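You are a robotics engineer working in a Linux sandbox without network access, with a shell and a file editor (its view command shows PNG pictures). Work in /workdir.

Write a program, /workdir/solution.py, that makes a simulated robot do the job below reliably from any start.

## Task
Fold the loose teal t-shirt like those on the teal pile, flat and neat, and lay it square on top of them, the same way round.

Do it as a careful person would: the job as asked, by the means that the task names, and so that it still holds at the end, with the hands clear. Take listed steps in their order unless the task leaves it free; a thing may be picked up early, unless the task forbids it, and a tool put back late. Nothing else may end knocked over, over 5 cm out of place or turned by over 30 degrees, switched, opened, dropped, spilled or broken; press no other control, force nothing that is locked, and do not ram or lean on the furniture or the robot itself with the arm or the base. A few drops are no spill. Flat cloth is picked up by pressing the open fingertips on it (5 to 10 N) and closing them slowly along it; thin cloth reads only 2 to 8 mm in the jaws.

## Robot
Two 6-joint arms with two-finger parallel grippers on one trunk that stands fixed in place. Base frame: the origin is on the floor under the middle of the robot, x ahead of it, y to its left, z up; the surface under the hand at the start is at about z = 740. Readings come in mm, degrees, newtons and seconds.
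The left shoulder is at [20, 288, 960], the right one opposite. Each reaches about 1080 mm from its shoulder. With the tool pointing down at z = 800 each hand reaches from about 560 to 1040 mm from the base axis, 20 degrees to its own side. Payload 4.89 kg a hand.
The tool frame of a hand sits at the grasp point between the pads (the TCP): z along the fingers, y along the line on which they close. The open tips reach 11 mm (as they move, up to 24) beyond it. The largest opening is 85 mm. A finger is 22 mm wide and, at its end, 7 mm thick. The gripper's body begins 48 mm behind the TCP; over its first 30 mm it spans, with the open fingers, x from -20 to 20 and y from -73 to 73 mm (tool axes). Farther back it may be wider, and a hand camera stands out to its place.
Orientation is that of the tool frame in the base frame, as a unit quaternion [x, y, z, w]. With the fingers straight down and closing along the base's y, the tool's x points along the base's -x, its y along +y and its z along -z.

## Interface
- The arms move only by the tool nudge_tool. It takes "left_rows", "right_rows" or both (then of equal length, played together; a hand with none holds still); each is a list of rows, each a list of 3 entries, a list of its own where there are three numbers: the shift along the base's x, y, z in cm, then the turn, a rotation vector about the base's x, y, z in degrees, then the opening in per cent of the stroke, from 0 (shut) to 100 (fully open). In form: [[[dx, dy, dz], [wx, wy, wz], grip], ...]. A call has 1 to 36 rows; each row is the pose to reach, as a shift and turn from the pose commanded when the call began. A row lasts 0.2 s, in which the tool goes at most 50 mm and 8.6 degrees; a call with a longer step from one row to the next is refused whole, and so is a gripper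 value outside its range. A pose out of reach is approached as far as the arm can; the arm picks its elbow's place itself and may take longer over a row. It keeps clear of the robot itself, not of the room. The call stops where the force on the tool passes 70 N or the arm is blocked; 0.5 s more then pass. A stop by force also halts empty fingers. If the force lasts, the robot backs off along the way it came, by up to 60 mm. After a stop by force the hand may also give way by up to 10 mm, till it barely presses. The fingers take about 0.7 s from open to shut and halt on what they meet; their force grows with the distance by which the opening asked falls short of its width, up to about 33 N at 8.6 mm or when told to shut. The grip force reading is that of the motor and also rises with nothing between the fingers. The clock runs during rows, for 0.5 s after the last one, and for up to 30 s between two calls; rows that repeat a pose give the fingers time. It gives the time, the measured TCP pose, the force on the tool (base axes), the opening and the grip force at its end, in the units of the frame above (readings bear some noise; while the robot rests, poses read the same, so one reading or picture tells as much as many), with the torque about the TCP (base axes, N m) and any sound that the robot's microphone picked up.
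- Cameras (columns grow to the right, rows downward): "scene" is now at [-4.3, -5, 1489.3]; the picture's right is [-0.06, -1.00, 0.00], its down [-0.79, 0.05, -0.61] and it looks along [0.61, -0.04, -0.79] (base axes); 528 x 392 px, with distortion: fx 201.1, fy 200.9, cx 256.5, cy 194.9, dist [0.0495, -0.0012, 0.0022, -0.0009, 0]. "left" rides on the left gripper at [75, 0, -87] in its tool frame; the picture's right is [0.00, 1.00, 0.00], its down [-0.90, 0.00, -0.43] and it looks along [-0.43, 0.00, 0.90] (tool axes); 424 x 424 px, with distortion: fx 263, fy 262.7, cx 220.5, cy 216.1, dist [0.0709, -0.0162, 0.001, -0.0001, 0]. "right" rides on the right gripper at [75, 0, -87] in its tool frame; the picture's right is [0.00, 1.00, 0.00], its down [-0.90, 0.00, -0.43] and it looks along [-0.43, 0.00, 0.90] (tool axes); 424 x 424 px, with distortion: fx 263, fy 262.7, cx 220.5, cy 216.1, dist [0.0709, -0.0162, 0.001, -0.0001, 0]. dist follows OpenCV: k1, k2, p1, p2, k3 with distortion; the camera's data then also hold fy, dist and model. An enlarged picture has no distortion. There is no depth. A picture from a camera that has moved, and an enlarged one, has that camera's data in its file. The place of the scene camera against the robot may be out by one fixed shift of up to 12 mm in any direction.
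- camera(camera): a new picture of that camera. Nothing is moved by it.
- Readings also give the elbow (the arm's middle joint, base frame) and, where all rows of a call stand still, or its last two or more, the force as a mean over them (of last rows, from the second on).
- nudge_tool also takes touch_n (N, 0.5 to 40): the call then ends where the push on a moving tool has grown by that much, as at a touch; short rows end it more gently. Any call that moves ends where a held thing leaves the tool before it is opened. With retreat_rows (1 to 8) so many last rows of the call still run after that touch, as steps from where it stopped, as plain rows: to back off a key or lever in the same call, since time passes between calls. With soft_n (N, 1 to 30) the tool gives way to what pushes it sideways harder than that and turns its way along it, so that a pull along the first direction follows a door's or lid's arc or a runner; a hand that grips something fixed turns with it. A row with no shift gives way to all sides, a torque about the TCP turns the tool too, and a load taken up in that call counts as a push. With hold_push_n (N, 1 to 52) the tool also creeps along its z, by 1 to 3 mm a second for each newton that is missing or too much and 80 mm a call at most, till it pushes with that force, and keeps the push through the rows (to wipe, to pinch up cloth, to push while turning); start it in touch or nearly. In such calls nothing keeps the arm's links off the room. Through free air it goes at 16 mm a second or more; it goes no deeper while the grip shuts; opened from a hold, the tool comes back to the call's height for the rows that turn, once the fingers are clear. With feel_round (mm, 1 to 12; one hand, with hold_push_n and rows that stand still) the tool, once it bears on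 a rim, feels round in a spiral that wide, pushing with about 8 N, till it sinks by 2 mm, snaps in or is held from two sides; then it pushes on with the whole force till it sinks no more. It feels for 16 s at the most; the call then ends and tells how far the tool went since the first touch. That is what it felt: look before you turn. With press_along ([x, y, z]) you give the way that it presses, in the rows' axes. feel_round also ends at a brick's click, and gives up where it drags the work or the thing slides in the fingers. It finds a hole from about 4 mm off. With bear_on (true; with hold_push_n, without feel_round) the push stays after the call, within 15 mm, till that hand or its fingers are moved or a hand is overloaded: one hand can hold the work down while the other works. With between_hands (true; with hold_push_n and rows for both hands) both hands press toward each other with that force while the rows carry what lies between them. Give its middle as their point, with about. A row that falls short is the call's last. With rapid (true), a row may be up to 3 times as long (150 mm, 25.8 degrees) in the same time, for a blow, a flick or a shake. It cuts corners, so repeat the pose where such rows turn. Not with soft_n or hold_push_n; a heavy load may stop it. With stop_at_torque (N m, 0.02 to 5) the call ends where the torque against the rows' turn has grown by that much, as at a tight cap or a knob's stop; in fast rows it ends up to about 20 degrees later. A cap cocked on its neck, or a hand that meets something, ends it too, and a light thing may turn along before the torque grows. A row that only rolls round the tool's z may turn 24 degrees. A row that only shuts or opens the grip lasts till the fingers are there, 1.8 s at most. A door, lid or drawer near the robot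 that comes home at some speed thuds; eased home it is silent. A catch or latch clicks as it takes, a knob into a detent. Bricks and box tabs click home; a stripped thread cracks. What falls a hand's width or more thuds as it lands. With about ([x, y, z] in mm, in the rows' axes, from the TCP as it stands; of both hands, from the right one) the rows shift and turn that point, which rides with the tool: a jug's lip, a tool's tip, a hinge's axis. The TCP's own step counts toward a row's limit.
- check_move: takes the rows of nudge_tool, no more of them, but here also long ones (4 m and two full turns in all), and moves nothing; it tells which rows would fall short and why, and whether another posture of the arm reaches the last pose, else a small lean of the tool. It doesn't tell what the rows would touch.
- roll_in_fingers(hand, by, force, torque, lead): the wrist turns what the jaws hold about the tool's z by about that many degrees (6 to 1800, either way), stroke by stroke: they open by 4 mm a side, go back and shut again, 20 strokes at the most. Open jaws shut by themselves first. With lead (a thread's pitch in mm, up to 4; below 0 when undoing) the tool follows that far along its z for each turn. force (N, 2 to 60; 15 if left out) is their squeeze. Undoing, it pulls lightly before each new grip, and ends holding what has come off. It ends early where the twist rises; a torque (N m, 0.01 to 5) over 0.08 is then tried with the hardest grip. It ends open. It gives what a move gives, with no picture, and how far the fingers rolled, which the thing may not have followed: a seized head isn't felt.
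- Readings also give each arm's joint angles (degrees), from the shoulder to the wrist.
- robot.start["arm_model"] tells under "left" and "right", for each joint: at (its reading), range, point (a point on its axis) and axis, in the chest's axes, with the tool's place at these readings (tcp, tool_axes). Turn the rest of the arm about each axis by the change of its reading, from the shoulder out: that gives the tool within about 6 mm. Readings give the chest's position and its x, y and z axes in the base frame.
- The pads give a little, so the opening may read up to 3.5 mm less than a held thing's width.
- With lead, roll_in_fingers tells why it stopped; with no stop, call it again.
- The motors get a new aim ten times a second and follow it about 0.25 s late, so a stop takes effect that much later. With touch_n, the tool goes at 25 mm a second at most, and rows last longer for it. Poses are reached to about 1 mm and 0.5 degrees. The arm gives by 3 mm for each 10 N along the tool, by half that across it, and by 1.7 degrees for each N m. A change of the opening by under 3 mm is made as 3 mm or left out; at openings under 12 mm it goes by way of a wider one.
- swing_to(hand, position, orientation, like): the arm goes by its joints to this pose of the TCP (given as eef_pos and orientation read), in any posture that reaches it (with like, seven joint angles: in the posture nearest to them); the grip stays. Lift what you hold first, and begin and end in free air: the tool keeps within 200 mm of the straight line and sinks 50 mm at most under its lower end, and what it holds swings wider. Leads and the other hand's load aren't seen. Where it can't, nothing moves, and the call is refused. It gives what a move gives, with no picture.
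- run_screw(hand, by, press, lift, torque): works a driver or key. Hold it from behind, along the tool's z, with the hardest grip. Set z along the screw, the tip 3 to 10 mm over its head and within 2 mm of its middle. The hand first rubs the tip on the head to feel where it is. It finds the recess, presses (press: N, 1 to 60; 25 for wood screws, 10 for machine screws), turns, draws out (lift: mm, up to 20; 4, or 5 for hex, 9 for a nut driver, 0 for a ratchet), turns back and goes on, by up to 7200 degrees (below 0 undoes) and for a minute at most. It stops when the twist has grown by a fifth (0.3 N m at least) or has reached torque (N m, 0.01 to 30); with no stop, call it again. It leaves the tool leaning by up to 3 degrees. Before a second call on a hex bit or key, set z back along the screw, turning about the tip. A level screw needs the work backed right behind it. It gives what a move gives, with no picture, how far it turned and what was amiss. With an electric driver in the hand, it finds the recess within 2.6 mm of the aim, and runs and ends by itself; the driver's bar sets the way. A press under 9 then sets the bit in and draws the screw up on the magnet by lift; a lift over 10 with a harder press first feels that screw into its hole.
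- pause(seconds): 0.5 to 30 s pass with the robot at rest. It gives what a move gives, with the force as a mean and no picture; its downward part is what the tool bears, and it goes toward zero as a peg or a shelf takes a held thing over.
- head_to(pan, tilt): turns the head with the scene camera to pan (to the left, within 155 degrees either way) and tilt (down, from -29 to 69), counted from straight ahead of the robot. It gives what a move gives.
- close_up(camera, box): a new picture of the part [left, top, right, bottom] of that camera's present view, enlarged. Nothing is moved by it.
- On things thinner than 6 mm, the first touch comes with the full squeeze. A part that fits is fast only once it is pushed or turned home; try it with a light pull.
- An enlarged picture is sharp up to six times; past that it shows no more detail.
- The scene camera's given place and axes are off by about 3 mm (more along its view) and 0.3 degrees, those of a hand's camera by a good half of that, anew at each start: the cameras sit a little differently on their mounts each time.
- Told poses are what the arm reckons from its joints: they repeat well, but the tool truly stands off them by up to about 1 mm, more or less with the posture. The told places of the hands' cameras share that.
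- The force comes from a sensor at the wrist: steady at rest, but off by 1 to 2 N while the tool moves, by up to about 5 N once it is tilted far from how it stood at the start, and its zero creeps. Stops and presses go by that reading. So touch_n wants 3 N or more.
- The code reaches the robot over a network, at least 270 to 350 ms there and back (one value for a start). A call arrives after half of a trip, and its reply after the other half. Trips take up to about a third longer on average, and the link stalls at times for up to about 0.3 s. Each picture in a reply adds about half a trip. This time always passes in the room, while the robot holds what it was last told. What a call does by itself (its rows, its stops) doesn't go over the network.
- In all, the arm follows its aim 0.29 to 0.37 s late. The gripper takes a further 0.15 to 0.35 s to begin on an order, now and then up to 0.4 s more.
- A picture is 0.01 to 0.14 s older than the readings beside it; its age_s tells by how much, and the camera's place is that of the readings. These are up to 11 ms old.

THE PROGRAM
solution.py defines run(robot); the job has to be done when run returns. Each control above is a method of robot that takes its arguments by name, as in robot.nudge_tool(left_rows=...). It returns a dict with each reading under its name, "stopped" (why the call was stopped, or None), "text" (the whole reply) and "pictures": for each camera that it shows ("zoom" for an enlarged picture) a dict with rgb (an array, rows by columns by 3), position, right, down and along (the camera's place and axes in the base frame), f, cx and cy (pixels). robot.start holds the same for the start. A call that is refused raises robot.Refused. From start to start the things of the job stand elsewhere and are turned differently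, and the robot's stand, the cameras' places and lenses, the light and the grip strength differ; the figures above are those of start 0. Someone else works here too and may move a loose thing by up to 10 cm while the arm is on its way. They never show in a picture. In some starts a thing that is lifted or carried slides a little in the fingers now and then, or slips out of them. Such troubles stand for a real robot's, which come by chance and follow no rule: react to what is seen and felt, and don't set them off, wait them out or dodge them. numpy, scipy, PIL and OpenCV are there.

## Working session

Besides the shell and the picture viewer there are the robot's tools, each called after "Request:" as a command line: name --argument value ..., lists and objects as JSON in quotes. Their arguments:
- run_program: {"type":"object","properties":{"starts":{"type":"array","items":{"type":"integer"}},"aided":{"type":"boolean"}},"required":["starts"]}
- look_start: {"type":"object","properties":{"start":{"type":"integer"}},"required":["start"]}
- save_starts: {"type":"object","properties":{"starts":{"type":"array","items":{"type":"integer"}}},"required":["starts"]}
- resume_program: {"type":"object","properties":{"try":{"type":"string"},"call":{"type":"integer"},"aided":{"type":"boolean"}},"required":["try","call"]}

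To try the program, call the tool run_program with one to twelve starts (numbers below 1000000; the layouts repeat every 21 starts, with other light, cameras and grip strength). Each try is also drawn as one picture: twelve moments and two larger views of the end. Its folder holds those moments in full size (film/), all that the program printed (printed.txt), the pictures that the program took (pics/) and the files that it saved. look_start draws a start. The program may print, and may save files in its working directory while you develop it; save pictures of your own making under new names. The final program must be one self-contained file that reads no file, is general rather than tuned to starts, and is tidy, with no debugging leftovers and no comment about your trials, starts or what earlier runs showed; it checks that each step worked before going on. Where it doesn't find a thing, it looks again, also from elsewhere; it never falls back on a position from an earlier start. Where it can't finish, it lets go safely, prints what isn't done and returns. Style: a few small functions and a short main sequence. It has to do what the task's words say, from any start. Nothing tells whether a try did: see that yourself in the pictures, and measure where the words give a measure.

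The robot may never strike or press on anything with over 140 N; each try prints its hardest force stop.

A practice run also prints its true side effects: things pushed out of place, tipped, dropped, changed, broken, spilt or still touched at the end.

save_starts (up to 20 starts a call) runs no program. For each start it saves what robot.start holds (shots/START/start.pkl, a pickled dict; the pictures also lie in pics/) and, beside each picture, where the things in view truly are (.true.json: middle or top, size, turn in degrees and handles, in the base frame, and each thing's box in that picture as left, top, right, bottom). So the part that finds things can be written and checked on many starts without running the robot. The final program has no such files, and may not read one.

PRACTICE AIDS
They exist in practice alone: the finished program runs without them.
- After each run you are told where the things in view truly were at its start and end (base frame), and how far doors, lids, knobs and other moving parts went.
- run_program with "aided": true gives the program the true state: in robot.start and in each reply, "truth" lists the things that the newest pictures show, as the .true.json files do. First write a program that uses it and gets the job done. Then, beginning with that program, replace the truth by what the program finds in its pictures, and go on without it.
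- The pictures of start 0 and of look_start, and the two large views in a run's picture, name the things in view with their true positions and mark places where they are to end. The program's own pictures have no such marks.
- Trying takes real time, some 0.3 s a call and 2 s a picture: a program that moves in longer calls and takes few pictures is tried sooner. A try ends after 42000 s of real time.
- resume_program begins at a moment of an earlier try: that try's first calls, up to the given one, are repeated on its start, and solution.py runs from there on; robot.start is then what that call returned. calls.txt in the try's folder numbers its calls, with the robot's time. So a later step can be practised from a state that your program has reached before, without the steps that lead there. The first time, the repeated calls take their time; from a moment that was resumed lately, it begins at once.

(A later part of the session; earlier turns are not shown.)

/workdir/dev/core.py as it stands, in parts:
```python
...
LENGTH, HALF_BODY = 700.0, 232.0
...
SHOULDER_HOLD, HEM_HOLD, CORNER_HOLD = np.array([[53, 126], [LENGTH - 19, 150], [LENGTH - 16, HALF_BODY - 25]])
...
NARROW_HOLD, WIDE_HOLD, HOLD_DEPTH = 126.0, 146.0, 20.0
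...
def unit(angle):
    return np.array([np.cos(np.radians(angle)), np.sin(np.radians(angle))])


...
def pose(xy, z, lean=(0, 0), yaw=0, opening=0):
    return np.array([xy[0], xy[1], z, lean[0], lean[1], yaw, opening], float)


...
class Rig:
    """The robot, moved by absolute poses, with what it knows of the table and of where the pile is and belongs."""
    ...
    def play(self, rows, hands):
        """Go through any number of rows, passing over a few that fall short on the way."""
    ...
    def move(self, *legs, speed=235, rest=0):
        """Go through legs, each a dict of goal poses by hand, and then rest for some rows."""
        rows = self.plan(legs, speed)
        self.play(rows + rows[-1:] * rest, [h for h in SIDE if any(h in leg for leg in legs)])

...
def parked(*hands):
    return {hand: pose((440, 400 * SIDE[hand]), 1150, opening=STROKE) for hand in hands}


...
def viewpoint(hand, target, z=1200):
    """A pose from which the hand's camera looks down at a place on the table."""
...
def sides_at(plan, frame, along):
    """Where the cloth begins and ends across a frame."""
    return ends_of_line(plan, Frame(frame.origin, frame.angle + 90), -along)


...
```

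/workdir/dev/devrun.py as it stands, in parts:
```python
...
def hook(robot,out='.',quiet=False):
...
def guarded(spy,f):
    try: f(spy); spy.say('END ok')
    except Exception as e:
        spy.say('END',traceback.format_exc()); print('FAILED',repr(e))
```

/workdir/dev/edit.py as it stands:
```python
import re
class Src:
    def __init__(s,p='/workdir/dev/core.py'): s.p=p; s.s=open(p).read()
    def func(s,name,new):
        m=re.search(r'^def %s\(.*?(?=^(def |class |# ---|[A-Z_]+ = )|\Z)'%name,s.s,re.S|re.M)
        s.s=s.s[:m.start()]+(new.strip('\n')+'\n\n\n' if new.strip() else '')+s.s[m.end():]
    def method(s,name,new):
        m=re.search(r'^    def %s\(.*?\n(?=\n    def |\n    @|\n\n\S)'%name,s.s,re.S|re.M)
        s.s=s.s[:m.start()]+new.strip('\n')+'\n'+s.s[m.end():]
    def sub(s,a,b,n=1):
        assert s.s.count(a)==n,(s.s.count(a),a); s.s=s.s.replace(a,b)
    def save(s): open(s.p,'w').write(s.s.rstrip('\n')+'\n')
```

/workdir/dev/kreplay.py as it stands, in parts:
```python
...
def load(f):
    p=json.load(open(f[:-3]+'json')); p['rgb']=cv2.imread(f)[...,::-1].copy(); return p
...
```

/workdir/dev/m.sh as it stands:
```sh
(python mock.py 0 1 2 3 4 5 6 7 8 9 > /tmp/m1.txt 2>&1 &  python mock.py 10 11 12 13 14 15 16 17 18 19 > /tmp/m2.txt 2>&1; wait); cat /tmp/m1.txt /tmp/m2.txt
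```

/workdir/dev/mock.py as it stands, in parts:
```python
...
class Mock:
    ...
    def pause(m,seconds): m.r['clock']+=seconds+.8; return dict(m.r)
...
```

View /tmp/a.png

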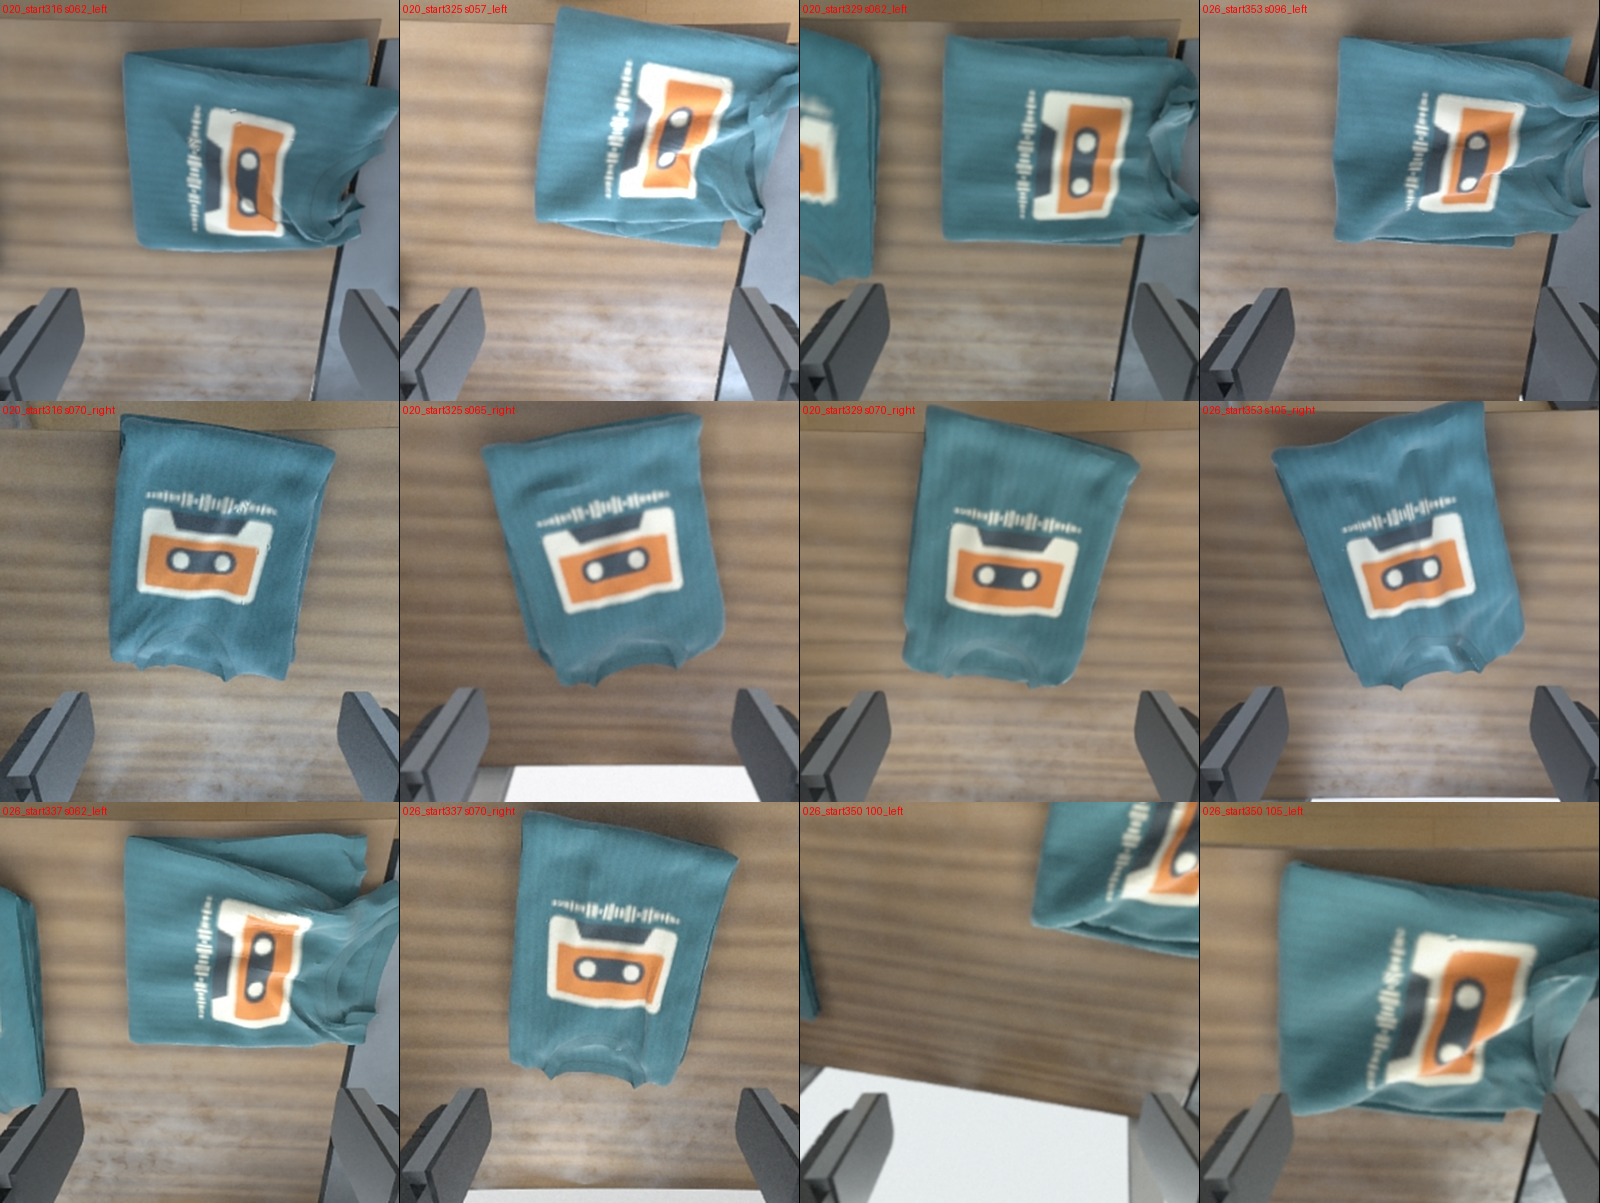

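```bash
cd /workdir/dev && sed -n 72,100p ../runs/026_start350/log.txt | cut -c1-170; grep -n -A14 "push 0 -" ../runs/020_start329/log.txt | cut -c1-170 | head -20; python - <<'E'
import pickle
f=open('../runs/020_start329/replies.pkl','rb'); s=pickle.load(f); i=0
while True:
    try: n,a,r=pickle.load(f)
    except EOFError: break
    i+=1
    if 54<=i<=61 and n=='nudge_tool': print(i,r['right_eef_pos'],r['right_joint angles'],[l for l in r['text'].split('\n') if not l.startswith(('clock','left','right','chest','head'))])
E
```

```text
[50 147s 2] pile Frame([ 786. -702.],-13.6) Frame([ 785. -702.],-13.9) 0.85
[50 147s 3] push 1 330.00
[51 154s 3]   . l[440, 400, 1150, 0, 0, 0] w85.0 F[] r[740, -884, 801, 0, 0, -104] w85.0 F[] !! 
[52 157s 3]   . l[440, 400, 1150, 0, 0, 0] w85.0 F[] r[740, -884, 756, 0, 0, -104] w85.0 F[] !! 
[53 161s 3]   . l[440, 400, 1150, 0, 0, 0] w85.0 F[] r[828, -531, 756, 0, 0, -104] w85.0 F[] !! 
[54 166s 3]   . l[440, 400, 1150, 0, 0, 0] w85.0 F[] r[749, -384, 1200, 5, 0, 0] w85.0 F[] !! 
[54 166s 3]     pic 077_right.png call 55
[55 166s 3] pile Frame([ 860. -381.],-12.3) Frame([ 859. -382.],-11.9) 0.86
[55 166s 3] push 0 -249.71
[56 170s 4]   . l[440, 400, 1150, 0, 0, 0] w85.0 F[] r[1088, -438, 805, 39, -10, -14] w85.0 F[] !! 
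[57 173s 4]   . l[440, 400, 1150, 0, 0, 0] w85.0 F[] r[1088, -438, 760, 39, -10, -14] w85.0 F[] !! 
[58 177s 4]   . l[440, 400, 1150, 0, 0, 0] w85.0 F[] r[812, -370, 760, 39, -10, -14] w85.0 F[] !! 
[59 181s 4]   . l[440, 400, 1150, 0, 0, 0] w85.0 F[] r[547, -322, 1200, 1, 0, 0] w85.0 F[] !! 
[59 181s 4]     pic 092_right.png call 67 SKIPPED 7 OFF 212
[61 204s 4]   . l[440, 400, 1150, 0, 0, 0] w85.0 F[] r[487, -272, 1200, 1, 0, 0] w85.0 F[] !! 
[61 204s 4]     pic 098_right.png call 72 SKIPPED 3 OFF 470
[63 220s 4]   . l[440, 400, 1150, 0, 0, 0] w85.0 F[] r[607, -272, 1200, 1, 0, 0] w85.0 F[] !! 
[63 220s 4]     pic 100_left.png call 74 OFF 255
[63 220s 4] END Traceback (most recent call last):
  File "/workdir/dev/devrun.py", line 56, in guarded
    try: f(spy); spy.say('END ok')
         ~^^^^^
  File "/workdir/dev/core.py", line 1307, in run
    stacked = succeeds(fold_and_stack, rig)
  File "/workdir/dev/core.py", line 1296, in succeeds
    step(rig)
    ~~~~^^^^^
  File "/workdir/dev/core.py", line 1289, in fold_and_stack
    bring_pile_near(rig, fold)
65:[55 171s 3] push 0 -248.07
66-[56 176s 3]   . l[440, 400, 1150, 0, 0, 0] w85.3 F[-0.2, -0.1, -0.7] r[1088, -432, 806, 39, -9, -14] w83.2 F[0.9, -0.6, -1.2]
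67-[57 179s 3]   . l[439, 400, 1150, 0, 0, 0] w85.3 F[-0.4, -0.3, -0.5] r[1088, -432, 765, 38, -9, -13] w83.2 F[1.1, 0.1, 6.8]
68-[58 183s 3]   . l[439, 400, 1150, 0, 0, 0] w85.3 F[-1.1, 0.1, -0.6] r[816, -367, 764, 37, -9, -13] w83.2 F[10.9, -1.8, 15.2]
69-[59 187s 3]   . l[441, 400, 1150, 0, 0, 0] w85.3 F[0.1, -0.3, -0.6] r[545, -318, 1191, 4, 0, 0] w83.2 F[1.1, 0.8, -0.3]
70-[60 187s 3] pile Frame([ 608. -315.],-11.4) Frame([ 609. -316.],-10.8) 0.85
71-[61 192s 3]   . l[534, 9, 1150, 2, 0, 0] w85.3 F[0.2, 0.1, 0.4] r[440, -400, 1150, 0, 0, 0] w83.2 F[0.8, 0.2, 0.1]
72-[62 192s 3] packet Frame([576. -84.],446.7) 3.44
73-[62 192s 3] extent [[-5.0, -1.0, 2.0], [376.0, 327.0, 335.0]] [[-141.0, -137.0, -134.0], [132.0, 136.0, 142.0]]
74-[63 198s 3]   . l[497, -59, 769, 36, 5, -1] w65.1 F[0.4, 0.3, 0.4] r[653, -75, 765, 0, 6, 179] w65.1 F[0.1, -0.3, 1.2]
75-[64 202s 3]   . l[497, -60, 773, 37, 5, -1] w8.4 F[0.3, -0.4, 7.7] r[653, -74, 772, 0, 6, 179] w10.0 F[0.4, -0.4, 8.9]
76-[64 202s 3] print [23.5  2.1] 0.02
77-[64 202s 3] swing 17.57 {'left': 36.48343291367483, 'right': -0.18510483847865972}
78-[65 210s 3]   . l[804, -261, 1150, 21, -59, -101] w6.8 F[2.9, -2.2, -0.3] r[781, -423, 1159, 0, 0, 79] w8.1 F[0.2, 1.8, -0.2]
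79-[66 210s 3] over (array([0.9, 1.2]), -0.047369079919377555)
54 [748.5, -382.7, 1198.9] [-8.6, 23.7, 0.0, 54.2, 82.9, 88.7, -8.5] []
56 [1088.0, -432.4, 806.3] [-7.2, 78.4, 0.0, 29.1, 147.3, 94.2, 5.2] []
57 [1087.6, -432.3, 764.8] [-7.3, 82.3, 0.0, 26.3, 147.0, 93.6, 4.7] []
58 [816.0, -367.4, 764.0] [-4.4, 50.3, 0.0, 99.8, 188.2, 95.5, 7.0] []
59 [545.3, -318.0, 1191.4] [-3.8, -4.1, 0.0, 88.0, 88.2, 90.0, -4.0] []
61 [440.4, -400.0, 1150.4] [-17.4, -18.2, 0.0, 103.9, 85.5, 90.1, -17.2] []
```

```bash
cd /workdir/dev && cat > e13.py <<'E'
from edit import Src
s=Src()
s.sub("NARROW_HOLD, WIDE_HOLD, HOLD_DEPTH = 126.0,","NARROW_HOLD, WIDE_HOLD, HOLD_DEPTH = 138.0,")
s.sub("PRINT_WIDTH - 18:","PRINT_WIDTH - 26:")
s.sub('''    def play(self, rows, hands):
        """Go through any number of rows, passing over a few that fall short on the way."""''',
'''    def play(self, rows, hands, slack):
        """Go through any number of rows, passing over a few that fall short; the last is tried again and may stay off by a slack."""''')
s.sub('''            if errors[-1] > 15:
                rows, skips = batch[np.argmin(errors) + 1:] + rows, skips + 1
                if stopped or not rows or skips > 6:''','''            if errors[-1] > (slack if skips and not rows and not stopped else 15):
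                rows, skips = (batch[np.argmin(errors) + 1:] + rows) or batch[-1:], skips + 1
                if stopped or skips > 6:''')
s.sub("def move(self, *legs, speed=235, rest=0):","def move(self, *legs, speed=235, rest=0, slack=15):")
s.sub("if any(h in leg for leg in legs)])","if any(h in leg for leg in legs)], slack)")
s.sub("for hand, target in targets.items()})","for hand, target in targets.items()}, slack=80)")
s.sub('''viewpoint("right", rig.pile.origin + shift)})''','''viewpoint("right", rig.pile.origin + shift)}, slack=80)''')
s.sub("range(30, 331, 15)","range(30, 361, 15)")
s.save()
E
python e13.py && diff core.py core_v17.py; grep -n "def trace" -A3 core.py; grep -n "reply=reply" core.py
cat > probe.py <<'E'
import core,devrun,numpy as np
from core import *
def go(spy):
    rig=Rig(spy); p=pose((812,-370),764,(39,-10),-14,85); u=np.r_[unit(-12),0,0,0,0,0]
    up=np.array([0,0,115,0,0,0,0.])
    rig.move({**parked('left'),'right':p+up},{'right':p})
    rig.move({'right':p+30*u},{'right':p+30*u+up},{**parked('left'),'right':pose((547,-322),1200,(1,0),0,85)},slack=80)
    r=spy.pause(seconds=.5); spy.say(r['right_eef_pos'])
E
cat > /workdir/solution.py <<'E'
import sys; sys.path.insert(0,'/workdir/dev'); import devrun, probe
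def run(robot): devrun.guarded(devrun.hook(robot), probe.go)
E
```

```text
41c41
< NARROW_HOLD, WIDE_HOLD, HOLD_DEPTH = 138.0, 146.0, 20.0
---
> NARROW_HOLD, WIDE_HOLD, HOLD_DEPTH = 126.0, 146.0, 20.0
281,282c281,282
<     def play(self, rows, hands, slack):
<         """Go through any number of rows, passing over a few that fall short; the last is tried again and may stay off by a slack."""
---
>     def play(self, rows, hands):
>         """Go through any number of rows, passing over a few that fall short on the way."""
288,290c288,290
<             if errors[-1] > (slack if skips and not rows and not stopped else 15):
<                 rows, skips = (batch[np.argmin(errors) + 1:] + rows) or batch[-1:], skips + 1
<                 if stopped or skips > 6:
---
>             if errors[-1] > 15:
>                 rows, skips = batch[np.argmin(errors) + 1:] + rows, skips + 1
>                 if stopped or not rows or skips > 6:
294c294
<     def move(self, *legs, speed=235, rest=0, slack=15):
---
>     def move(self, *legs, speed=235, rest=0):
297c297
<         self.play(rows + rows[-1:] * rest, [h for h in SIDE if any(h in leg for leg in legs)], slack)
---
>         self.play(rows + rows[-1:] * rest, [h for h in SIDE if any(h in leg for leg in legs)])
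584c584
<     rig.move(*first, {hand: viewpoint(hand, target, z) for hand, target in targets.items()}, slack=80)
---
>     rig.move(*first, {hand: viewpoint(hand, target, z) for hand, target in targets.items()})
1068c1068
<         rig.move(*first, {**parked("left"), "right": viewpoint("right", rig.pile.origin + shift)}, slack=80)
---
>         rig.move(*first, {**parked("left"), "right": viewpoint("right", rig.pile.origin + shift)})
1142c1142
<     shifts = sorted(product((0, *range(30, 361, 15)), (0, *range(30, 421, 15))), key=lambda s: sum(s) + 70 * np.count_nonzero(s))
---
>     shifts = sorted(product((0, *range(30, 331, 15)), (0, *range(30, 421, 15))), key=lambda s: sum(s) + 70 * np.count_nonzero(s))
1257c1257
<     if print_width(top, shirt) < PRINT_WIDTH - 26:
---
>     if print_width(top, shirt) < PRINT_WIDTH - 18:
55:def trace(*what, **data):
56-    pass
57-
58-
272:        trace("play", rig=self, reply=reply)
```

Request:
run_program --starts '[350]' --aided true

```text
start 350: the program ran to its end; ended at 10 s after 3 calls; force stops 0; side effects: none; picture: runs/027_start350/film.png
truly, at the start (base frame, mm): loose teal t-shirt middle [716.0, -364.0, 781.0], its own corners (two of the hem, then the upper outer ends) [[588.0, -303.0, 742.0], [719.0, -346.0, 741.0], [621.0, -429.0, 743.0], [658.0, -277.0, 741.0]], the middle of its top edge [854.0, -392.0, 749.0], 13% lying open
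truly, at the end (base frame, mm): loose teal t-shirt middle [730.0, -369.0, 772.0], its own corners (two of the hem, then the upper outer ends) [[593.0, -303.0, 742.0], [732.0, -348.0, 741.0], [630.0, -434.0, 745.0], [669.0, -276.0, 741.0]], the middle of its top edge [871.0, -391.0, 750.0], 14% lying open; white piano key middle [562.0, 400.0, 746.0], turned -89.0 degrees; white piano key middle [562.0, 450.0, 746.0], turned -89.0 degrees; white piano key middle [562.0, 500.0, 746.0], turned -88.0 degrees; white piano key middle [562.0, 550.0, 746.0], turned -91.0 degrees
```

```bash
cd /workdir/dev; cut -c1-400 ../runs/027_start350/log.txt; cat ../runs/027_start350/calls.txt
```

```text
[0 0s 0] table (-12.261353, Table(near=430, far=1140, right=-985, left=215))
[1 4s 16]   . l[440, 400, 1150, 0, 0, 0] w85.0 F[0.0, -0.5, -0.2] r[812, -370, 766, 39, -10, -14] w85.0 F[-0.6, -0.6, 6.0]
[2 9s 48]   . l[440, 400, 1149, 0, 0, 0] w85.0 F[0.4, -0.5, -0.3] r[548, -322, 1198, 1, 0, 0] w85.0 F[-0.5, 0.1, -0.3]
[3 10s 49] [548.0, -322.4, 1198.3]
[3 10s 49] END ok
1 3.8 s nudge_tool
2 8.8 s nudge_tool
3 10.1 s pause
```

```bash
cd /workdir/dev && grep -h -H "\] hem " ../runs/0{15,20,26}_start*/log.txt | sed 's/array//g; s/..\/runs\///; s/\/log.txt//' | cut -c1-170; grep -H "\] one side" ../runs/0{15,20,26}_start*/log.txt | awk '{print $1,$NF}' | sed 's/..\/runs\///; s/\/log.txt//' | tr '\n' ';'
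```

```text
015_start294:[29 70s 1] hem [ 688.1 -150. ] [([-173.,  230.]), ([-186.,  234.]), ([-204.,  234.]), ([-216.,  232.])]
015_start295:[29 76s 1] hem [ 686.3 -150. ] [([-175.,  233.]), ([-187.,  234.]), ([-206.,  235.]), ([-220.,  234.])]
015_start296:[29 74s 1] hem [ 690.7 -150. ] [([-173.,  231.]), ([-184.,  229.]), ([-201.,  229.]), ([-219.,  228.])]
015_start298:[29 76s 1] hem [ 684. -150.] [([-171.,  235.]), ([-187.,  235.]), ([-203.,  233.]), ([-212.,  231.])]
015_start300:[29 71s 2] hem [ 683.2 -150. ] [([-171.,  235.]), ([-184.,  236.]), ([-204.,  233.]), ([-218.,  231.])]
015_start301:[55 139s 1] hem [ 684.3 -150. ] [([-171.,  233.]), ([-184.,  233.]), ([-210.,  233.]), ([-224.,  232.])]
015_start303:[29 77s 1] hem [ 686.2 -150. ] [([-174.,  235.]), ([-188.,  236.]), ([-204.,  234.]), ([-211.,  231.])]
015_start303:[196 545s 5] hem [ 682.8 -150. ] [([-175.,  217.]), ([-190.,  219.]), ([-205.,  216.]), ([-220.,  212.])]
015_start304:[29 75s 1] hem [ 683.2 -150. ] [([-166.,  232.]), ([-179.,  232.]), ([-196.,  229.]), ([-208.,  228.])]
015_start306:[29 76s 1] hem [ 688.6 -150. ] [([-169.,  228.]), ([-185.,  226.]), ([-200.,  225.]), ([-211.,  225.])]
015_start307:[29 80s 2] hem [ 688. -150.] [([-171.,  230.]), ([-185.,  233.]), ([-202.,  232.]), ([-217.,  233.])]
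015_start308:[29 76s 1] hem [ 685.4 -150. ] [([-172.,  232.]), ([-188.,  233.]), ([-202.,  232.]), ([-209.,  227.])]
015_start311:[29 73s 1] hem [ 686.3 -150. ] [([-169.,  233.]), ([-183.,  234.]), ([-200.,  233.]), ([-213.,  230.])]
020_start316:[29 78s 1] hem [ 688.2 -150. ] [([-172.,  237.]), ([-188.,  238.]), ([-207.,  234.]), ([-217.,  232.])]
020_start318:[29 75s 1] hem [ 690.2 -150. ] [([-168.,  237.]), ([-187.,  237.]), ([-203.,  231.]), ([-209.,  224.])]
020_start320:[29 77s 1] hem [ 683.1 -150. ] [([-170.,  237.]), ([-187.,  236.]), ([-203.,  235.]), ([-221.,  231.])]
020_start323:[29 77s 1] hem [ 685.9 -150. ] [([-170.,  231.]), ([-185.,  233.]), ([-201.,  232.]), ([-210.,  231.])]
020_start325:[29 74s 1] hem [ 684.4 -150. ] [([-166.,  235.]), ([-184.,  237.]), ([-200.,  231.]), ([-211.,  230.])]
020_start326:[29 76s 1] hem [ 684. -150.] [([-166.,  235.]), ([-183.,  235.]), ([-200.,  232.]), ([-217.,  230.])]
020_start329:[29 74s 1] hem [ 686.8 -150. ] [([-165.,  234.]), ([-181.,  235.]), ([-195.,  232.]), ([-214.,  227.])]
020_start330:[29 70s 1] hem [ 691. -150.] [([-169.,  229.]), ([-184.,  233.]), ([-203.,  233.]), ([-212.,  232.])]
020_start331:[29 77s 1] hem [ 683.6 -150. ] [([-166.,  235.]), ([-183.,  236.]), ([-202.,  234.]), ([-214.,  230.])]
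020_start332:[29 73s 1] hem [ 686.7 -150. ] [([-170.,  223.]), ([-182.,  228.]), ([-199.,  226.]), ([-213.,  225.])]
020_start332:[227 605s 5] hem [ 684.8 -150. ] [([-174.,  213.]), ([-188.,  207.]), ([-202.,  206.]), ([-216.,  205.])]
020_start333:[29 78s 1] hem [ 687.1 -150. ] [([-169.,  222.]), ([-183.,  227.]), ([-200.,  226.]), ([-215.,  227.])]
020_start334:[29 70s 1] hem [ 685.3 -150. ] [([-165.,  235.]), ([-179.,  235.]), ([-198.,  233.]), ([-218.,  234.])]
026_start336:[29 71s 1] hem [ 685.6 -150. ] [([-162.,  232.]), ([-177.,  234.]), ([-200.,  235.]), ([-215.,  233.])]
026_start337:[29 75s 1] hem [ 685.9 -150. ] [([-164.,  232.]), ([-177.,  236.]), ([-201.,  234.]), ([-210.,  233.])]
026_start338:[29 79s 1] hem [ 684.4 -150. ] [([-167.,  237.]), ([-182.,  237.]), ([-207.,  232.]), ([-220.,  230.])]
026_start340:[29 71s 1] hem [ 684. -150.] [([-167.,  234.]), ([-179.,  235.]), ([-204.,  233.]), ([-211.,  232.])]
026_start341:[29 75s 1] hem [ 683.8 -150. ] [([-165.,  234.]), ([-181.,  234.]), ([-200.,  232.]), ([-209.,  230.])]
026_start343:[29 75s 1] hem [ 689. -150.] [([-170.,  236.]), ([-185.,  236.]), ([-203.,  233.]), ([-213.,  229.])]
026_start345:[29 75s 1] hem [ 684.7 -150. ] [([-167.,  236.]), ([-186.,  235.]), ([-202.,  232.]), ([-213.,  230.])]
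026_start348:[29 71s 1] hem [ 686.5 -150. ] [([-168.,  226.]), ([-182.,  227.]), ([-203.,  223.]), ([-210.,  224.])]
026_start348:[130 361s 4] hem [ 649.2 -150. ] [([-177.,  213.]), ([-189.,  193.]), ([-199.,  173.]), ([-210.,  165.])]
026_start348:[312 820s 8] hem [ 678.5 -150. ] [([-179.,  207.]), ([-188.,  195.]), ([-200.,  180.]), ([-209.,  174.])]
026_start349:[29 74s 1] hem [ 684.9 -150. ] [([-162.,  236.]), ([-175.,  235.]), ([-198.,  234.]), ([-210.,  232.])]
026_start350:[29 76s 1] hem [ 685.1 -150. ] [([-166.,  231.]), ([-180.,  231.]), ([-197.,  227.]), ([-212.,  227.])]
026_start353:[68 182s 2] hem [ 687.9 -150. ] [([-179.,  238.]), ([-192.,  239.]), ([-213.,  236.]), ([-215.,  235.])]
026_start353:[152 441s 4] hem [ 679.7 -150. ] [([-175.,  205.]), ([-186.,  196.]), ([-202.,  185.]), ([-211.,  179.])]
026_start356:[29 75s 1] hem [ 690.1 -150. ] [([-168.,  232.]), ([-185.,  234.]), ([-202.,  234.]), ([-214.,  232.])]
015_start294:[37 0.19;015_start295:[37 0.00;015_start296:[37 0.25;015_start298:[37 0.00;015_start300:[37 0.00;015_start301:[63 22.19;015_start303:[37 0.00;015_start303:[204 32.12;015_start303:[212 0.00;015_start304:[37 0.00;015_start306:[37 0.00;015_start307:[37 0.00;015_start308:[37 0.00;015_start311:[37 0.00;020_start316:[37 0.00;020_start318:[37 0.00;020_start320:[37 0.00;020_start323:[37 0.00;020_start325:[37 0.00;020_start326:[37 0.00;020_start329:[37 0.00;020_start330:[37 0.25;020_start331:[37 0.00;020_start332:[37 0.44;020_start332:[235 41.81;020_start333:[37 0.19;020_start334:[37 0.00;026_start336:[37 0.00;026_start337:[37 0.38;026_start338:[37 0.00;026_start340:[37 0.00;026_start341:[37 0.00;026_start343:[37 0.00;026_start345:[37 0.19;026_start348:[37 0.00;026_start348:[138 128.62;026_start348:[320 47.62;026_start349:[37 0.38;026_start350:[37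 0.19;026_start353:[76 0.62;026_start353:[160 51.75;026_start356:[37 0.06;
```

```bash
cd /workdir/dev && cat > e14.py <<'E'
from edit import Src
s=Src()
s.sub('''        across = far * HEM_HOLD[1]
''','''        # If the hand held the hem short of its corner, the fold line lies further from the frame's middle.
        near_edge, far_edge = np.sort(far * sides_at(plan, frame, LENGTH - 70))
        across = far * max(HEM_HOLD[1], min(near_edge + HALF_BODY + HEM_HOLD[1] - 10, far_edge - 22))
''')
s.sub("(120 if face_up else 50)","(120 if face_up else 55)")
s.sub('"""Go through any number of rows, passing over a few that fall short; the last is tried again and may stay off by a slack."""',
      '"""Go through any number of rows, passing over a few that fall short; the last is repeated and may stay off by a slack."""')
s.save()
E
python e14.py && cp core.py core_v18.py && (time FACES=[0,1] sh m.sh | uniq) 2>&1 | cut -c1-200
```

```text
0 0 162 (28, 'bring_pile_near') r:turn_over(body)
0 1 184 (21, 'turn_over') r:look_at_pile(body)
1 0 push 1 255 push 0 -75 push 0 75 push 1 -255 218 (24, 'fold_in_half')
1 1 push 1 255 push 0 -75 push 0 75 push 1 -255 241 (35, 'fold_in_half')
2 0 161 (36, 'fold_in_half') l:lay_away(toy y117 x441 z986) r:turn_over(body)
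2 1 181 (26, 'lay_on_pile') r:turn_over(body) l:look_at_shirt(body)
3 0 161 (26, 'fold_in_half') l:hang_by_side(body) l:look_at_shirt(body)
3 1 185 (26, 'turn_over') r:turn_over(body)
4 0 162 (27, 'turn_over') r:turn_over(body) l:lay_away(toy y115 x432 z969)
4 1 185 (27, 'bring_pile_near') r:turn_over(body) l:lay_away(toy y112 x485 z972) l:hang_by_side(toy y110 x485 z1012)
5 0 push 1 150 push 1 -150 192 (25, 'fold_in_half') r:turn_over(body)
5 1 push 1 150 push 1 -150 214 (21, 'fold_in_half') l:fold_in_half(body)
6 0 162 (23, 'check_stack') r:turn_over(body) l:lay_on_pile(body) r:check_stack(body) r:look_at_pile(body)
6 1 184 (23, 'check_stack') l:fold_in_half(body) r:check_stack(body) l:lay_on_pile(body) r:look_at_pile(body)
7 0 162 (34, 'fold_in_half') l:lay_away(toy y115 x428 z973) r:turn_over(body)
7 1 184 (28, 'bring_pile_near')
8 0 push 1 165 push 1 -165 191 (27, 'fold_in_half')
8 1 push 1 165 push 1 -165 216 (23, 'turn_over')
9 0 push 1 150 push 0 -165 push 0 165 push 1 -150 218 (31, 'fold_in_half') r:turn_over(body) l:lay_away(toy y113 x441 z896)
9 1 push 1 150 push 0 -165 push 0 165 push 1 -150 239 (17, 'lay_on_pile')
10 0 push 1 255 push 1 -255 192 (26, 'look_at_pile')
10 1 push 1 255 push 1 -255 216 (22, 'fold_in_half') l:turn_over(body)
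11 0 push 1 90 push 1 -90 190 (25, 'fold_in_half') r:turn_over(body)
11 1 push 1 90 push 1 -90 213 (21, 'fold_in_half') l:fold_in_half(body)
12 0 165 (35, 'turn_over') r:turn_over(body) l:lay_away(toy y114 x422 z994)
12 1 185 (24, 'fold_in_half') l:hang_by_side(toy y114 x480 z1006) l:lay_away(toy y117 x480 z967) r:look_at_pile(body)
13 0 push 1 45 push 1 -45 190 (45, 'fold_in_half')
13 1 push 1 45 push 1 -45 213 (26, 'lay_on_pile')
14 0 push 1 330 push 0 -254 push 0 255 push 1 -330 226 (26, 'take_packet')
14 1 push 1 270 push 0 -300 push 0 300 push 1 -270 246 (27, 'turn_over')
15 0 push 1 30 push 1 -30 187 (27, 'fold_in_half') l:hang_by_side(body) l:lay_away(toy y111 x410 z1001)
15 1 push 1 30 push 1 -30 209 (28, 'turn_over') r:turn_over(body)
16 0 push 1 90 push 1 -90 190 (29, 'fold_in_half')
16 1 push 1 90 push 1 -90 211 (23, 'turn_over')
17 0 push 1 225 push 1 -225 196 (23, 'take_tip') r:look_at_shirt(body) l:fold_in_half(body) l:turn_over(body)
17 1 push 1 225 push 1 -225 218 (23, 'take_tip') r:look_at_shirt(body) l:turn_over(body)
18 0 160 (29, 'fold_in_half')
18 1 183 (25, 'turn_over') r:turn_over(body) r:look_at_pile(body)
19 0 159 (31, 'fold_in_half')
19 1 184 (29, 'bring_pile_near') r:turn_over(body)

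real	0m57.782s
user	1m45.101s
sys	0m1.898s
```

```bash
cd /workdir/dev && (python mc.py 1000 40 same > /tmp/mc1.txt 2>&1 & python mc.py 2000 40 same > /tmp/mc2.txt 2>&1; wait); cat /tmp/mc1.txt /tmp/mc2.txt | cut -c1-260; python build.py; cp final.py final_v18.py; python -m pyflakes ../solution.py 2>/dev/null
```

```text
done same 1000 40
done same 2000 40
1283 lines, longest 136
```

```bash
cd /workdir/dev && rm -rf /tmp/kr && mkdir -p /tmp/kr && for s in 336 348 353; do mkdir /tmp/kr/$s; cp -r ../runs/026_start$s/pics ../runs/026_start$s/calls.txt /tmp/kr/$s/; done; python kreplay.py /tmp/kr/336 /tmp/kr/348 /tmp/kr/353 2>&1 | cut -c1-150; grep -h -E "\] (hem|hold|stacked|END|TROUBLE)" /tmp/kr/*/log.txt | cut -c1-200; diff /workdir/solution.py final_v18.py && echo pure
```

```text
/tmp/kr/336 61 61
/tmp/kr/348 62 345
/tmp/kr/353 113 339
[29 71s 1] hem [ 685.6 -150. ] [array([-162.,  232.]), array([-177.,  234.]), array([-200.,  235.]), array([-215.,  233.])]
[50 138s 2] hold 138.00
[61 176s 2] stacked [(array([17.1,  3.6]), 3.500268186870045)] [-188.1 -141.7] [185.4 155.3] 171.17
[61 176s 2] END ok
[29 71s 1] hem [ 686.5 -150. ] [array([-168.,  226.]), array([-182.,  227.]), array([-203.,  223.]), array([-210.,  224.])]
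[50 147s 2] hold 138.00
[62 187s 2] stacked [(array([ 0.3, -6.5]), 2.378244316695259)] [-184.1 -141.7] [178.7 148.9] 158.54
[62 187s 2] END ok
[68 182s 2] hem [ 687.9 -150. ] [array([-179.,  238.]), array([-192.,  239.]), array([-213.,  236.]), array([-215.,  235.])]
[94 276s 3] hold 138.00
[105 318s 3] stacked [(array([18.6,  3.7]), 2.3823076231014966)] [-191.  -136.4] [188.1 150.6] 159.35
[110 327s 3] END ok
pure
```

Request:
run_program --starts '[358,360,362,363,365,367,368,369,371,373,374,376]'

```text
start 358: the program ran to its end; ended at 249 s after 80 calls; force stops 0; side effects: none; picture: runs/028_start358/film.png
truly, at the start (base frame, mm): loose teal t-shirt middle [648.0, -296.0, 781.0], its own corners (two of the hem, then the upper outer ends) [[511.0, -254.0, 742.0], [648.0, -277.0, 741.0], [563.0, -374.0, 743.0], [577.0, -218.0, 741.0]], the middle of its top edge [788.0, -303.0, 749.0], 13% lying open; folded teal t-shirt middle [649.0, -605.0, 769.0], turned -99.0 degrees; folded teal t-shirt middle [665.0, -604.0, 749.0], turned -101.0 degrees
truly, at the end (base frame, mm): loose teal t-shirt middle [630.0, -606.0, 793.0], its own corners (two of the hem, then the upper outer ends) [[751.0, -592.0, 795.0], [725.0, -664.0, 791.0], [707.0, -672.0, 793.0], [696.0, -621.0, 801.0]], the middle of its top edge [818.0, -619.0, 781.0], 28% lying open; white piano key middle [512.0, 450.0, 746.0], turned -89.0 degrees; white piano key middle [512.0, 500.0, 746.0], turned -89.0 degrees; folded teal t-shirt middle [648.0, -603.0, 769.0], turned -98.0 degrees; white piano key middle [512.0, 550.0, 746.0], turned -88.0 degrees

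start 360: the program ran to its end; ended at 182 s after 60 calls; force stops 0; side effects: none; picture: runs/028_start360/film.png
truly, at the start (base frame, mm): loose teal t-shirt middle [594.0, -65.0, 781.0], its own corners (two of the hem, then the upper outer ends) [[469.0, 4.0, 742.0], [598.0, -47.0, 741.0], [495.0, -123.0, 743.0], [541.0, 26.0, 741.0]], the middle of its top edge [730.0, -101.0, 749.0], 13% lying open; folded teal t-shirt middle [609.0, -361.0, 769.0], turned -71.0 degrees; folded teal t-shirt middle [620.0, -354.0, 749.0], turned -74.0 degrees
truly, at the end (base frame, mm): loose teal t-shirt middle [594.0, -371.0, 791.0], its own corners (two of the hem, then the upper outer ends) [[717.0, -291.0, 785.0], [728.0, -385.0, 784.0], [677.0, -383.0, 792.0], [657.0, -337.0, 784.0]], the middle of its top edge [778.0, -329.0, 781.0], 28% lying open; folded teal t-shirt middle [609.0, -361.0, 769.0], turned -71.0 degrees

start 362: the program ran to its end; ended at 216 s after 71 calls; force stops 0; side effects: none; picture: runs/028_start362/film.png
truly, at the start (base frame, mm): loose teal t-shirt middle [550.0, -35.0, 781.0], its own corners (two of the hem, then the upper outer ends) [[412.0, 3.0, 742.0], [549.0, -16.0, 741.0], [467.0, -115.0, 743.0], [477.0, 41.0, 741.0]], the middle of its top edge [690.0, -38.0, 749.0], 13% lying open; folded teal t-shirt middle [581.0, -516.0, 769.0], turned -95.0 degrees; folded teal t-shirt middle [597.0, -519.0, 749.0], turned -98.0 degrees
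truly, at the end (base frame, mm): loose teal t-shirt middle [557.0, -519.0, 792.0], its own corners (two of the hem, then the upper outer ends) [[703.0, -502.0, 786.0], [643.0, -608.0, 799.0], [645.0, -589.0, 788.0], [645.0, -545.0, 806.0]], the middle of its top edge [742.0, -535.0, 781.0], 29% lying open; folded teal t-shirt middle [571.0, -509.0, 769.0], turned -96.0 degrees

start 363: the program ran to its end; ended at 186 s after 61 calls; force stops 0; side effects: none; picture: runs/028_start363/film.png
truly, at the start (base frame, mm): loose teal t-shirt middle [507.0, 25.0, 781.0], its own corners (two of the hem, then the upper outer ends) [[367.0, 51.0, 742.0], [505.0, 43.0, 741.0], [431.0, -62.0, 743.0], [428.0, 95.0, 741.0]], the middle of its top edge [647.0, 34.0, 749.0], 13% lying open; folded teal t-shirt middle [424.0, -448.0, 769.0], turned -83.0 degrees; folded teal t-shirt middle [438.0, -435.0, 749.0], turned -86.0 degrees
truly, at the end (base frame, mm): loose teal t-shirt middle [411.0, -453.0, 792.0], its own corners (two of the hem, then the upper outer ends) [[531.0, -403.0, 797.0], [517.0, -508.0, 800.0], [503.0, -524.0, 802.0], [520.0, -446.0, 793.0]], the middle of its top edge [599.0, -440.0, 781.0], 29% lying open; folded teal t-shirt middle [424.0, -448.0, 769.0], turned -83.0 degrees

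start 365: the program ran to its end; ended at 220 s after 70 calls; force stops 0; side effects: none; picture: runs/028_start365/film.png
truly, at the start (base frame, mm): loose teal t-shirt middle [776.0, -107.0, 781.0], its own corners (two of the hem, then the upper outer ends) [[669.0, -13.0, 742.0], [784.0, -91.0, 741.0], [667.0, -144.0, 743.0], [744.0, -7.0, 741.0]], the middle of its top edge [901.0, -171.0, 749.0], 13% lying open
truly, at the end (base frame, mm): loose teal t-shirt middle [728.0, -508.0, 792.0], its own corners (two of the hem, then the upper outer ends) [[847.0, -450.0, 794.0], [848.0, -541.0, 786.0], [852.0, -537.0, 787.0], [784.0, -490.0, 784.0]], the middle of its top edge [907.0, -457.0, 781.0], 29% lying open; folded teal t-shirt middle [739.0, -499.0, 769.0], turned -76.0 degrees

start 367: the program ran to its end; ended at 214 s after 70 calls; force stops 0; side effects: none; picture: runs/028_start367/film.png
truly, at the start (base frame, mm): loose teal t-shirt middle [647.0, -178.0, 781.0], its own corners (two of the hem, then the upper outer ends) [[505.0, -194.0, 742.0], [640.0, -162.0, 741.0], [600.0, -284.0, 743.0], [552.0, -135.0, 741.0]], the middle of its top edge [779.0, -130.0, 749.0], 13% lying open; folded teal t-shirt middle [658.0, -656.0, 769.0], turned -82.0 degrees; folded teal t-shirt middle [672.0, -642.0, 749.0], turned -85.0 degrees
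truly, at the end (base frame, mm): loose teal t-shirt middle [623.0, -653.0, 795.0], its own corners (two of the hem, then the upper outer ends) [[731.0, -612.0, 790.0], [718.0, -664.0, 789.0], [713.0, -692.0, 798.0], [664.0, -633.0, 795.0]], the middle of its top edge [806.0, -629.0, 782.0], 28% lying open; white piano key middle [462.0, 500.0, 746.0], turned -89.0 degrees; white piano key middle [462.0, 550.0, 746.0], turned -89.0 degrees; folded teal t-shirt middle [645.0, -653.0, 769.0], turned -83.0 degrees; grey key cover middle [615.0, 450.0, 747.0], turned 0.0 degrees

start 368: the program ran to its end; ended at 212 s after 71 calls; force stops 0; side effects: none; picture: runs/028_start368/film.png
truly, at the start (base frame, mm): loose teal t-shirt middle [490.0, -112.0, 781.0], its own corners (two of the hem, then the upper outer ends) [[364.0, -45.0, 742.0], [494.0, -94.0, 741.0], [391.0, -172.0, 743.0], [436.0, -22.0, 741.0]], the middle of its top edge [626.0, -147.0, 749.0], 13% lying open; folded teal t-shirt middle [561.0, -574.0, 769.0], turned -79.0 degrees; folded teal t-shirt middle [574.0, -560.0, 749.0], turned -82.0 degrees
truly, at the end (base frame, mm): loose teal t-shirt middle [534.0, -579.0, 792.0], its own corners (two of the hem, then the upper outer ends) [[646.0, -552.0, 796.0], [642.0, -620.0, 797.0], [641.0, -615.0, 789.0], [645.0, -533.0, 801.0]], the middle of its top edge [717.0, -550.0, 781.0], 29% lying open; grey key cover middle [465.0, 500.0, 747.0], turned 0.0 degrees; folded teal t-shirt middle [553.0, -575.0, 769.0], turned -78.0 degrees

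start 369: the program ran to its end; ended at 190 s after 62 calls; force stops 0; side effects: none; picture: runs/028_start369/film.png
truly, at the start (base frame, mm): loose teal t-shirt middle [567.0, -162.0, 781.0], its own corners (two of the hem, then the upper outer ends) [[446.0, -86.0, 742.0], [571.0, -145.0, 741.0], [464.0, -216.0, 743.0], [519.0, -69.0, 741.0]], the middle of its top edge [700.0, -206.0, 749.0], 13% lying open; folded teal t-shirt middle [535.0, -456.0, 769.0], turned -88.0 degrees; folded teal t-shirt middle [552.0, -450.0, 749.0], turned -91.0 degrees
truly, at the end (base frame, mm): loose teal t-shirt middle [516.0, -458.0, 792.0], its own corners (two of the hem, then the upper outer ends) [[649.0, -414.0, 788.0], [633.0, -514.0, 791.0], [622.0, -485.0, 789.0], [577.0, -448.0, 784.0]], the middle of its top edge [702.0, -446.0, 781.0], 28% lying open; grey key cover middle [515.0, 550.0, 747.0], turned 0.0 degrees; folded teal t-shirt middle [535.0, -456.0, 769.0], turned -88.0 degrees

start 371: the program ran to its end; ended at 767 s after 263 calls; force stops 1, the hardest at 89 N; side effects: none; picture: runs/028_start371/film.png
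truly, at the start (base frame, mm): loose teal t-shirt middle [716.0, -364.0, 781.0], its own corners (two of the hem, then the upper outer ends) [[588.0, -303.0, 742.0], [719.0, -346.0, 741.0], [621.0, -429.0, 743.0], [658.0, -277.0, 741.0]], the middle of its top edge [854.0, -392.0, 749.0], 13% lying open
truly, at the end (base frame, mm): loose teal t-shirt middle [768.0, -699.0, 795.0], its own corners (two of the hem, then the upper outer ends) [[896.0, -650.0, 785.0], [838.0, -822.0, 783.0], [833.0, -733.0, 795.0], [836.0, -685.0, 796.0]], the middle of its top edge [923.0, -727.0, 781.0], 28% lying open; white piano key middle [562.0, 400.0, 746.0], turned -89.0 degrees; white piano key middle [562.0, 450.0, 746.0], turned -89.0 degrees; folded teal t-shirt middle [783.0, -697.0, 769.0], turned -105.0 degrees; white piano key middle [562.0, 500.0, 746.0], turned -88.0 degrees; white piano key middle [562.0, 550.0, 746.0], turned -91.0 degrees
Trouble: a move was cut short (stopped in row 2 (right hand): the force on the tool passed its limit at 89 N (the readings are from after the stop); the commanded pose is now the measured one)
Trouble: the pile is out of both hands' reach
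Trouble: the shirt does not lie square on the pile
Not done: the shirt does not lie neatly folded on the pile.

start 373: the program ran to its end; ended at 213 s after 70 calls; force stops 0; side effects: none; picture: runs/028_start373/film.png
truly, at the start (base frame, mm): loose teal t-shirt middle [758.0, 23.0, 781.0], its own corners (two of the hem, then the upper outer ends) [[616.0, 38.0, 742.0], [755.0, 41.0, 741.0], [690.0, -70.0, 743.0], [675.0, 86.0, 741.0]], the middle of its top edge [897.0, 43.0, 749.0], 13% lying open; folded teal t-shirt middle [706.0, -456.0, 769.0], turned -76.0 degrees; folded teal t-shirt middle [718.0, -445.0, 749.0], turned -78.0 degrees
truly, at the end (base frame, mm): loose teal t-shirt middle [686.0, -465.0, 792.0], its own corners (two of the hem, then the upper outer ends) [[793.0, -387.0, 781.0], [778.0, -500.0, 792.0], [789.0, -460.0, 781.0], [793.0, -479.0, 797.0]], the middle of its top edge [876.0, -416.0, 781.0], 29% lying open; folded teal t-shirt middle [698.0, -452.0, 769.0], turned -77.0 degrees

start 374: the program ran to its end; ended at 816 s after 304 calls; force stops 0; side effects: none; picture: runs/028_start374/film.png
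truly, at the start (base frame, mm): loose teal t-shirt middle [602.0, -390.0, 781.0], its own corners (two of the hem, then the upper outer ends) [[476.0, -324.0, 742.0], [605.0, -372.0, 741.0], [504.0, -451.0, 743.0], [547.0, -301.0, 741.0]], the middle of its top edge [739.0, -424.0, 749.0], 13% lying open; folded teal t-shirt middle [532.0, -759.0, 769.0], turned -78.0 degrees; folded teal t-shirt middle [544.0, -746.0, 749.0], turned -80.0 degrees; grey key cover middle [565.0, 300.0, 747.0], turned 0.0 degrees
truly, at the end (base frame, mm): loose teal t-shirt middle [613.0, -181.0, 769.0], its own corners (two of the hem, then the upper outer ends) [[630.0, -25.0, 746.0], [559.0, -91.0, 812.0], [688.0, 2.0, 741.0], [600.0, -308.0, 801.0]], the middle of its top edge [593.0, -325.0, 744.0], 19% lying open; white piano key middle [412.0, 400.0, 746.0], turned -89.0 degrees; white piano key middle [412.0, 450.0, 746.0], turned -88.0 degrees; white piano key middle [412.0, 350.0, 746.0], turned -89.0 degrees; white piano key middle [412.0, 500.0, 746.0], turned -91.0 degrees; grey key cover middle [565.0, 300.0, 747.0], turned 0.0 degrees; white piano key middle [412.0, 550.0, 746.0], turned -91.0 degrees; red piano case middle [581.0, 532.0, 766.0], turned -90.0 degrees
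Trouble: the shirt has a pleat
Trouble: the shirt has a pleat
Trouble: the shirt did not open out
Not done: the shirt does not lie neatly folded on the pile.

start 376: the program ran to its end; ended at 189 s after 60 calls; force stops 0; side effects: none; picture: runs/028_start376/film.png
truly, at the start (base frame, mm): loose teal t-shirt middle [574.0, -6.0, 781.0], its own corners (two of the hem, then the upper outer ends) [[450.0, 66.0, 742.0], [578.0, 12.0, 741.0], [473.0, -62.0, 743.0], [523.0, 86.0, 741.0]], the middle of its top edge [709.0, -44.0, 749.0], 13% lying open; folded teal t-shirt middle [545.0, -379.0, 769.0], turned -93.0 degrees; folded teal t-shirt middle [562.0, -380.0, 749.0], turned -96.0 degrees
truly, at the end (base frame, mm): loose teal t-shirt middle [524.0, -380.0, 793.0], its own corners (two of the hem, then the upper outer ends) [[656.0, -361.0, 786.0], [626.0, -439.0, 795.0], [613.0, -452.0, 802.0], [591.0, -367.0, 785.0]], the middle of its top edge [706.0, -405.0, 781.0], 27% lying open; folded teal t-shirt middle [545.0, -379.0, 769.0], turned -93.0 degrees
```

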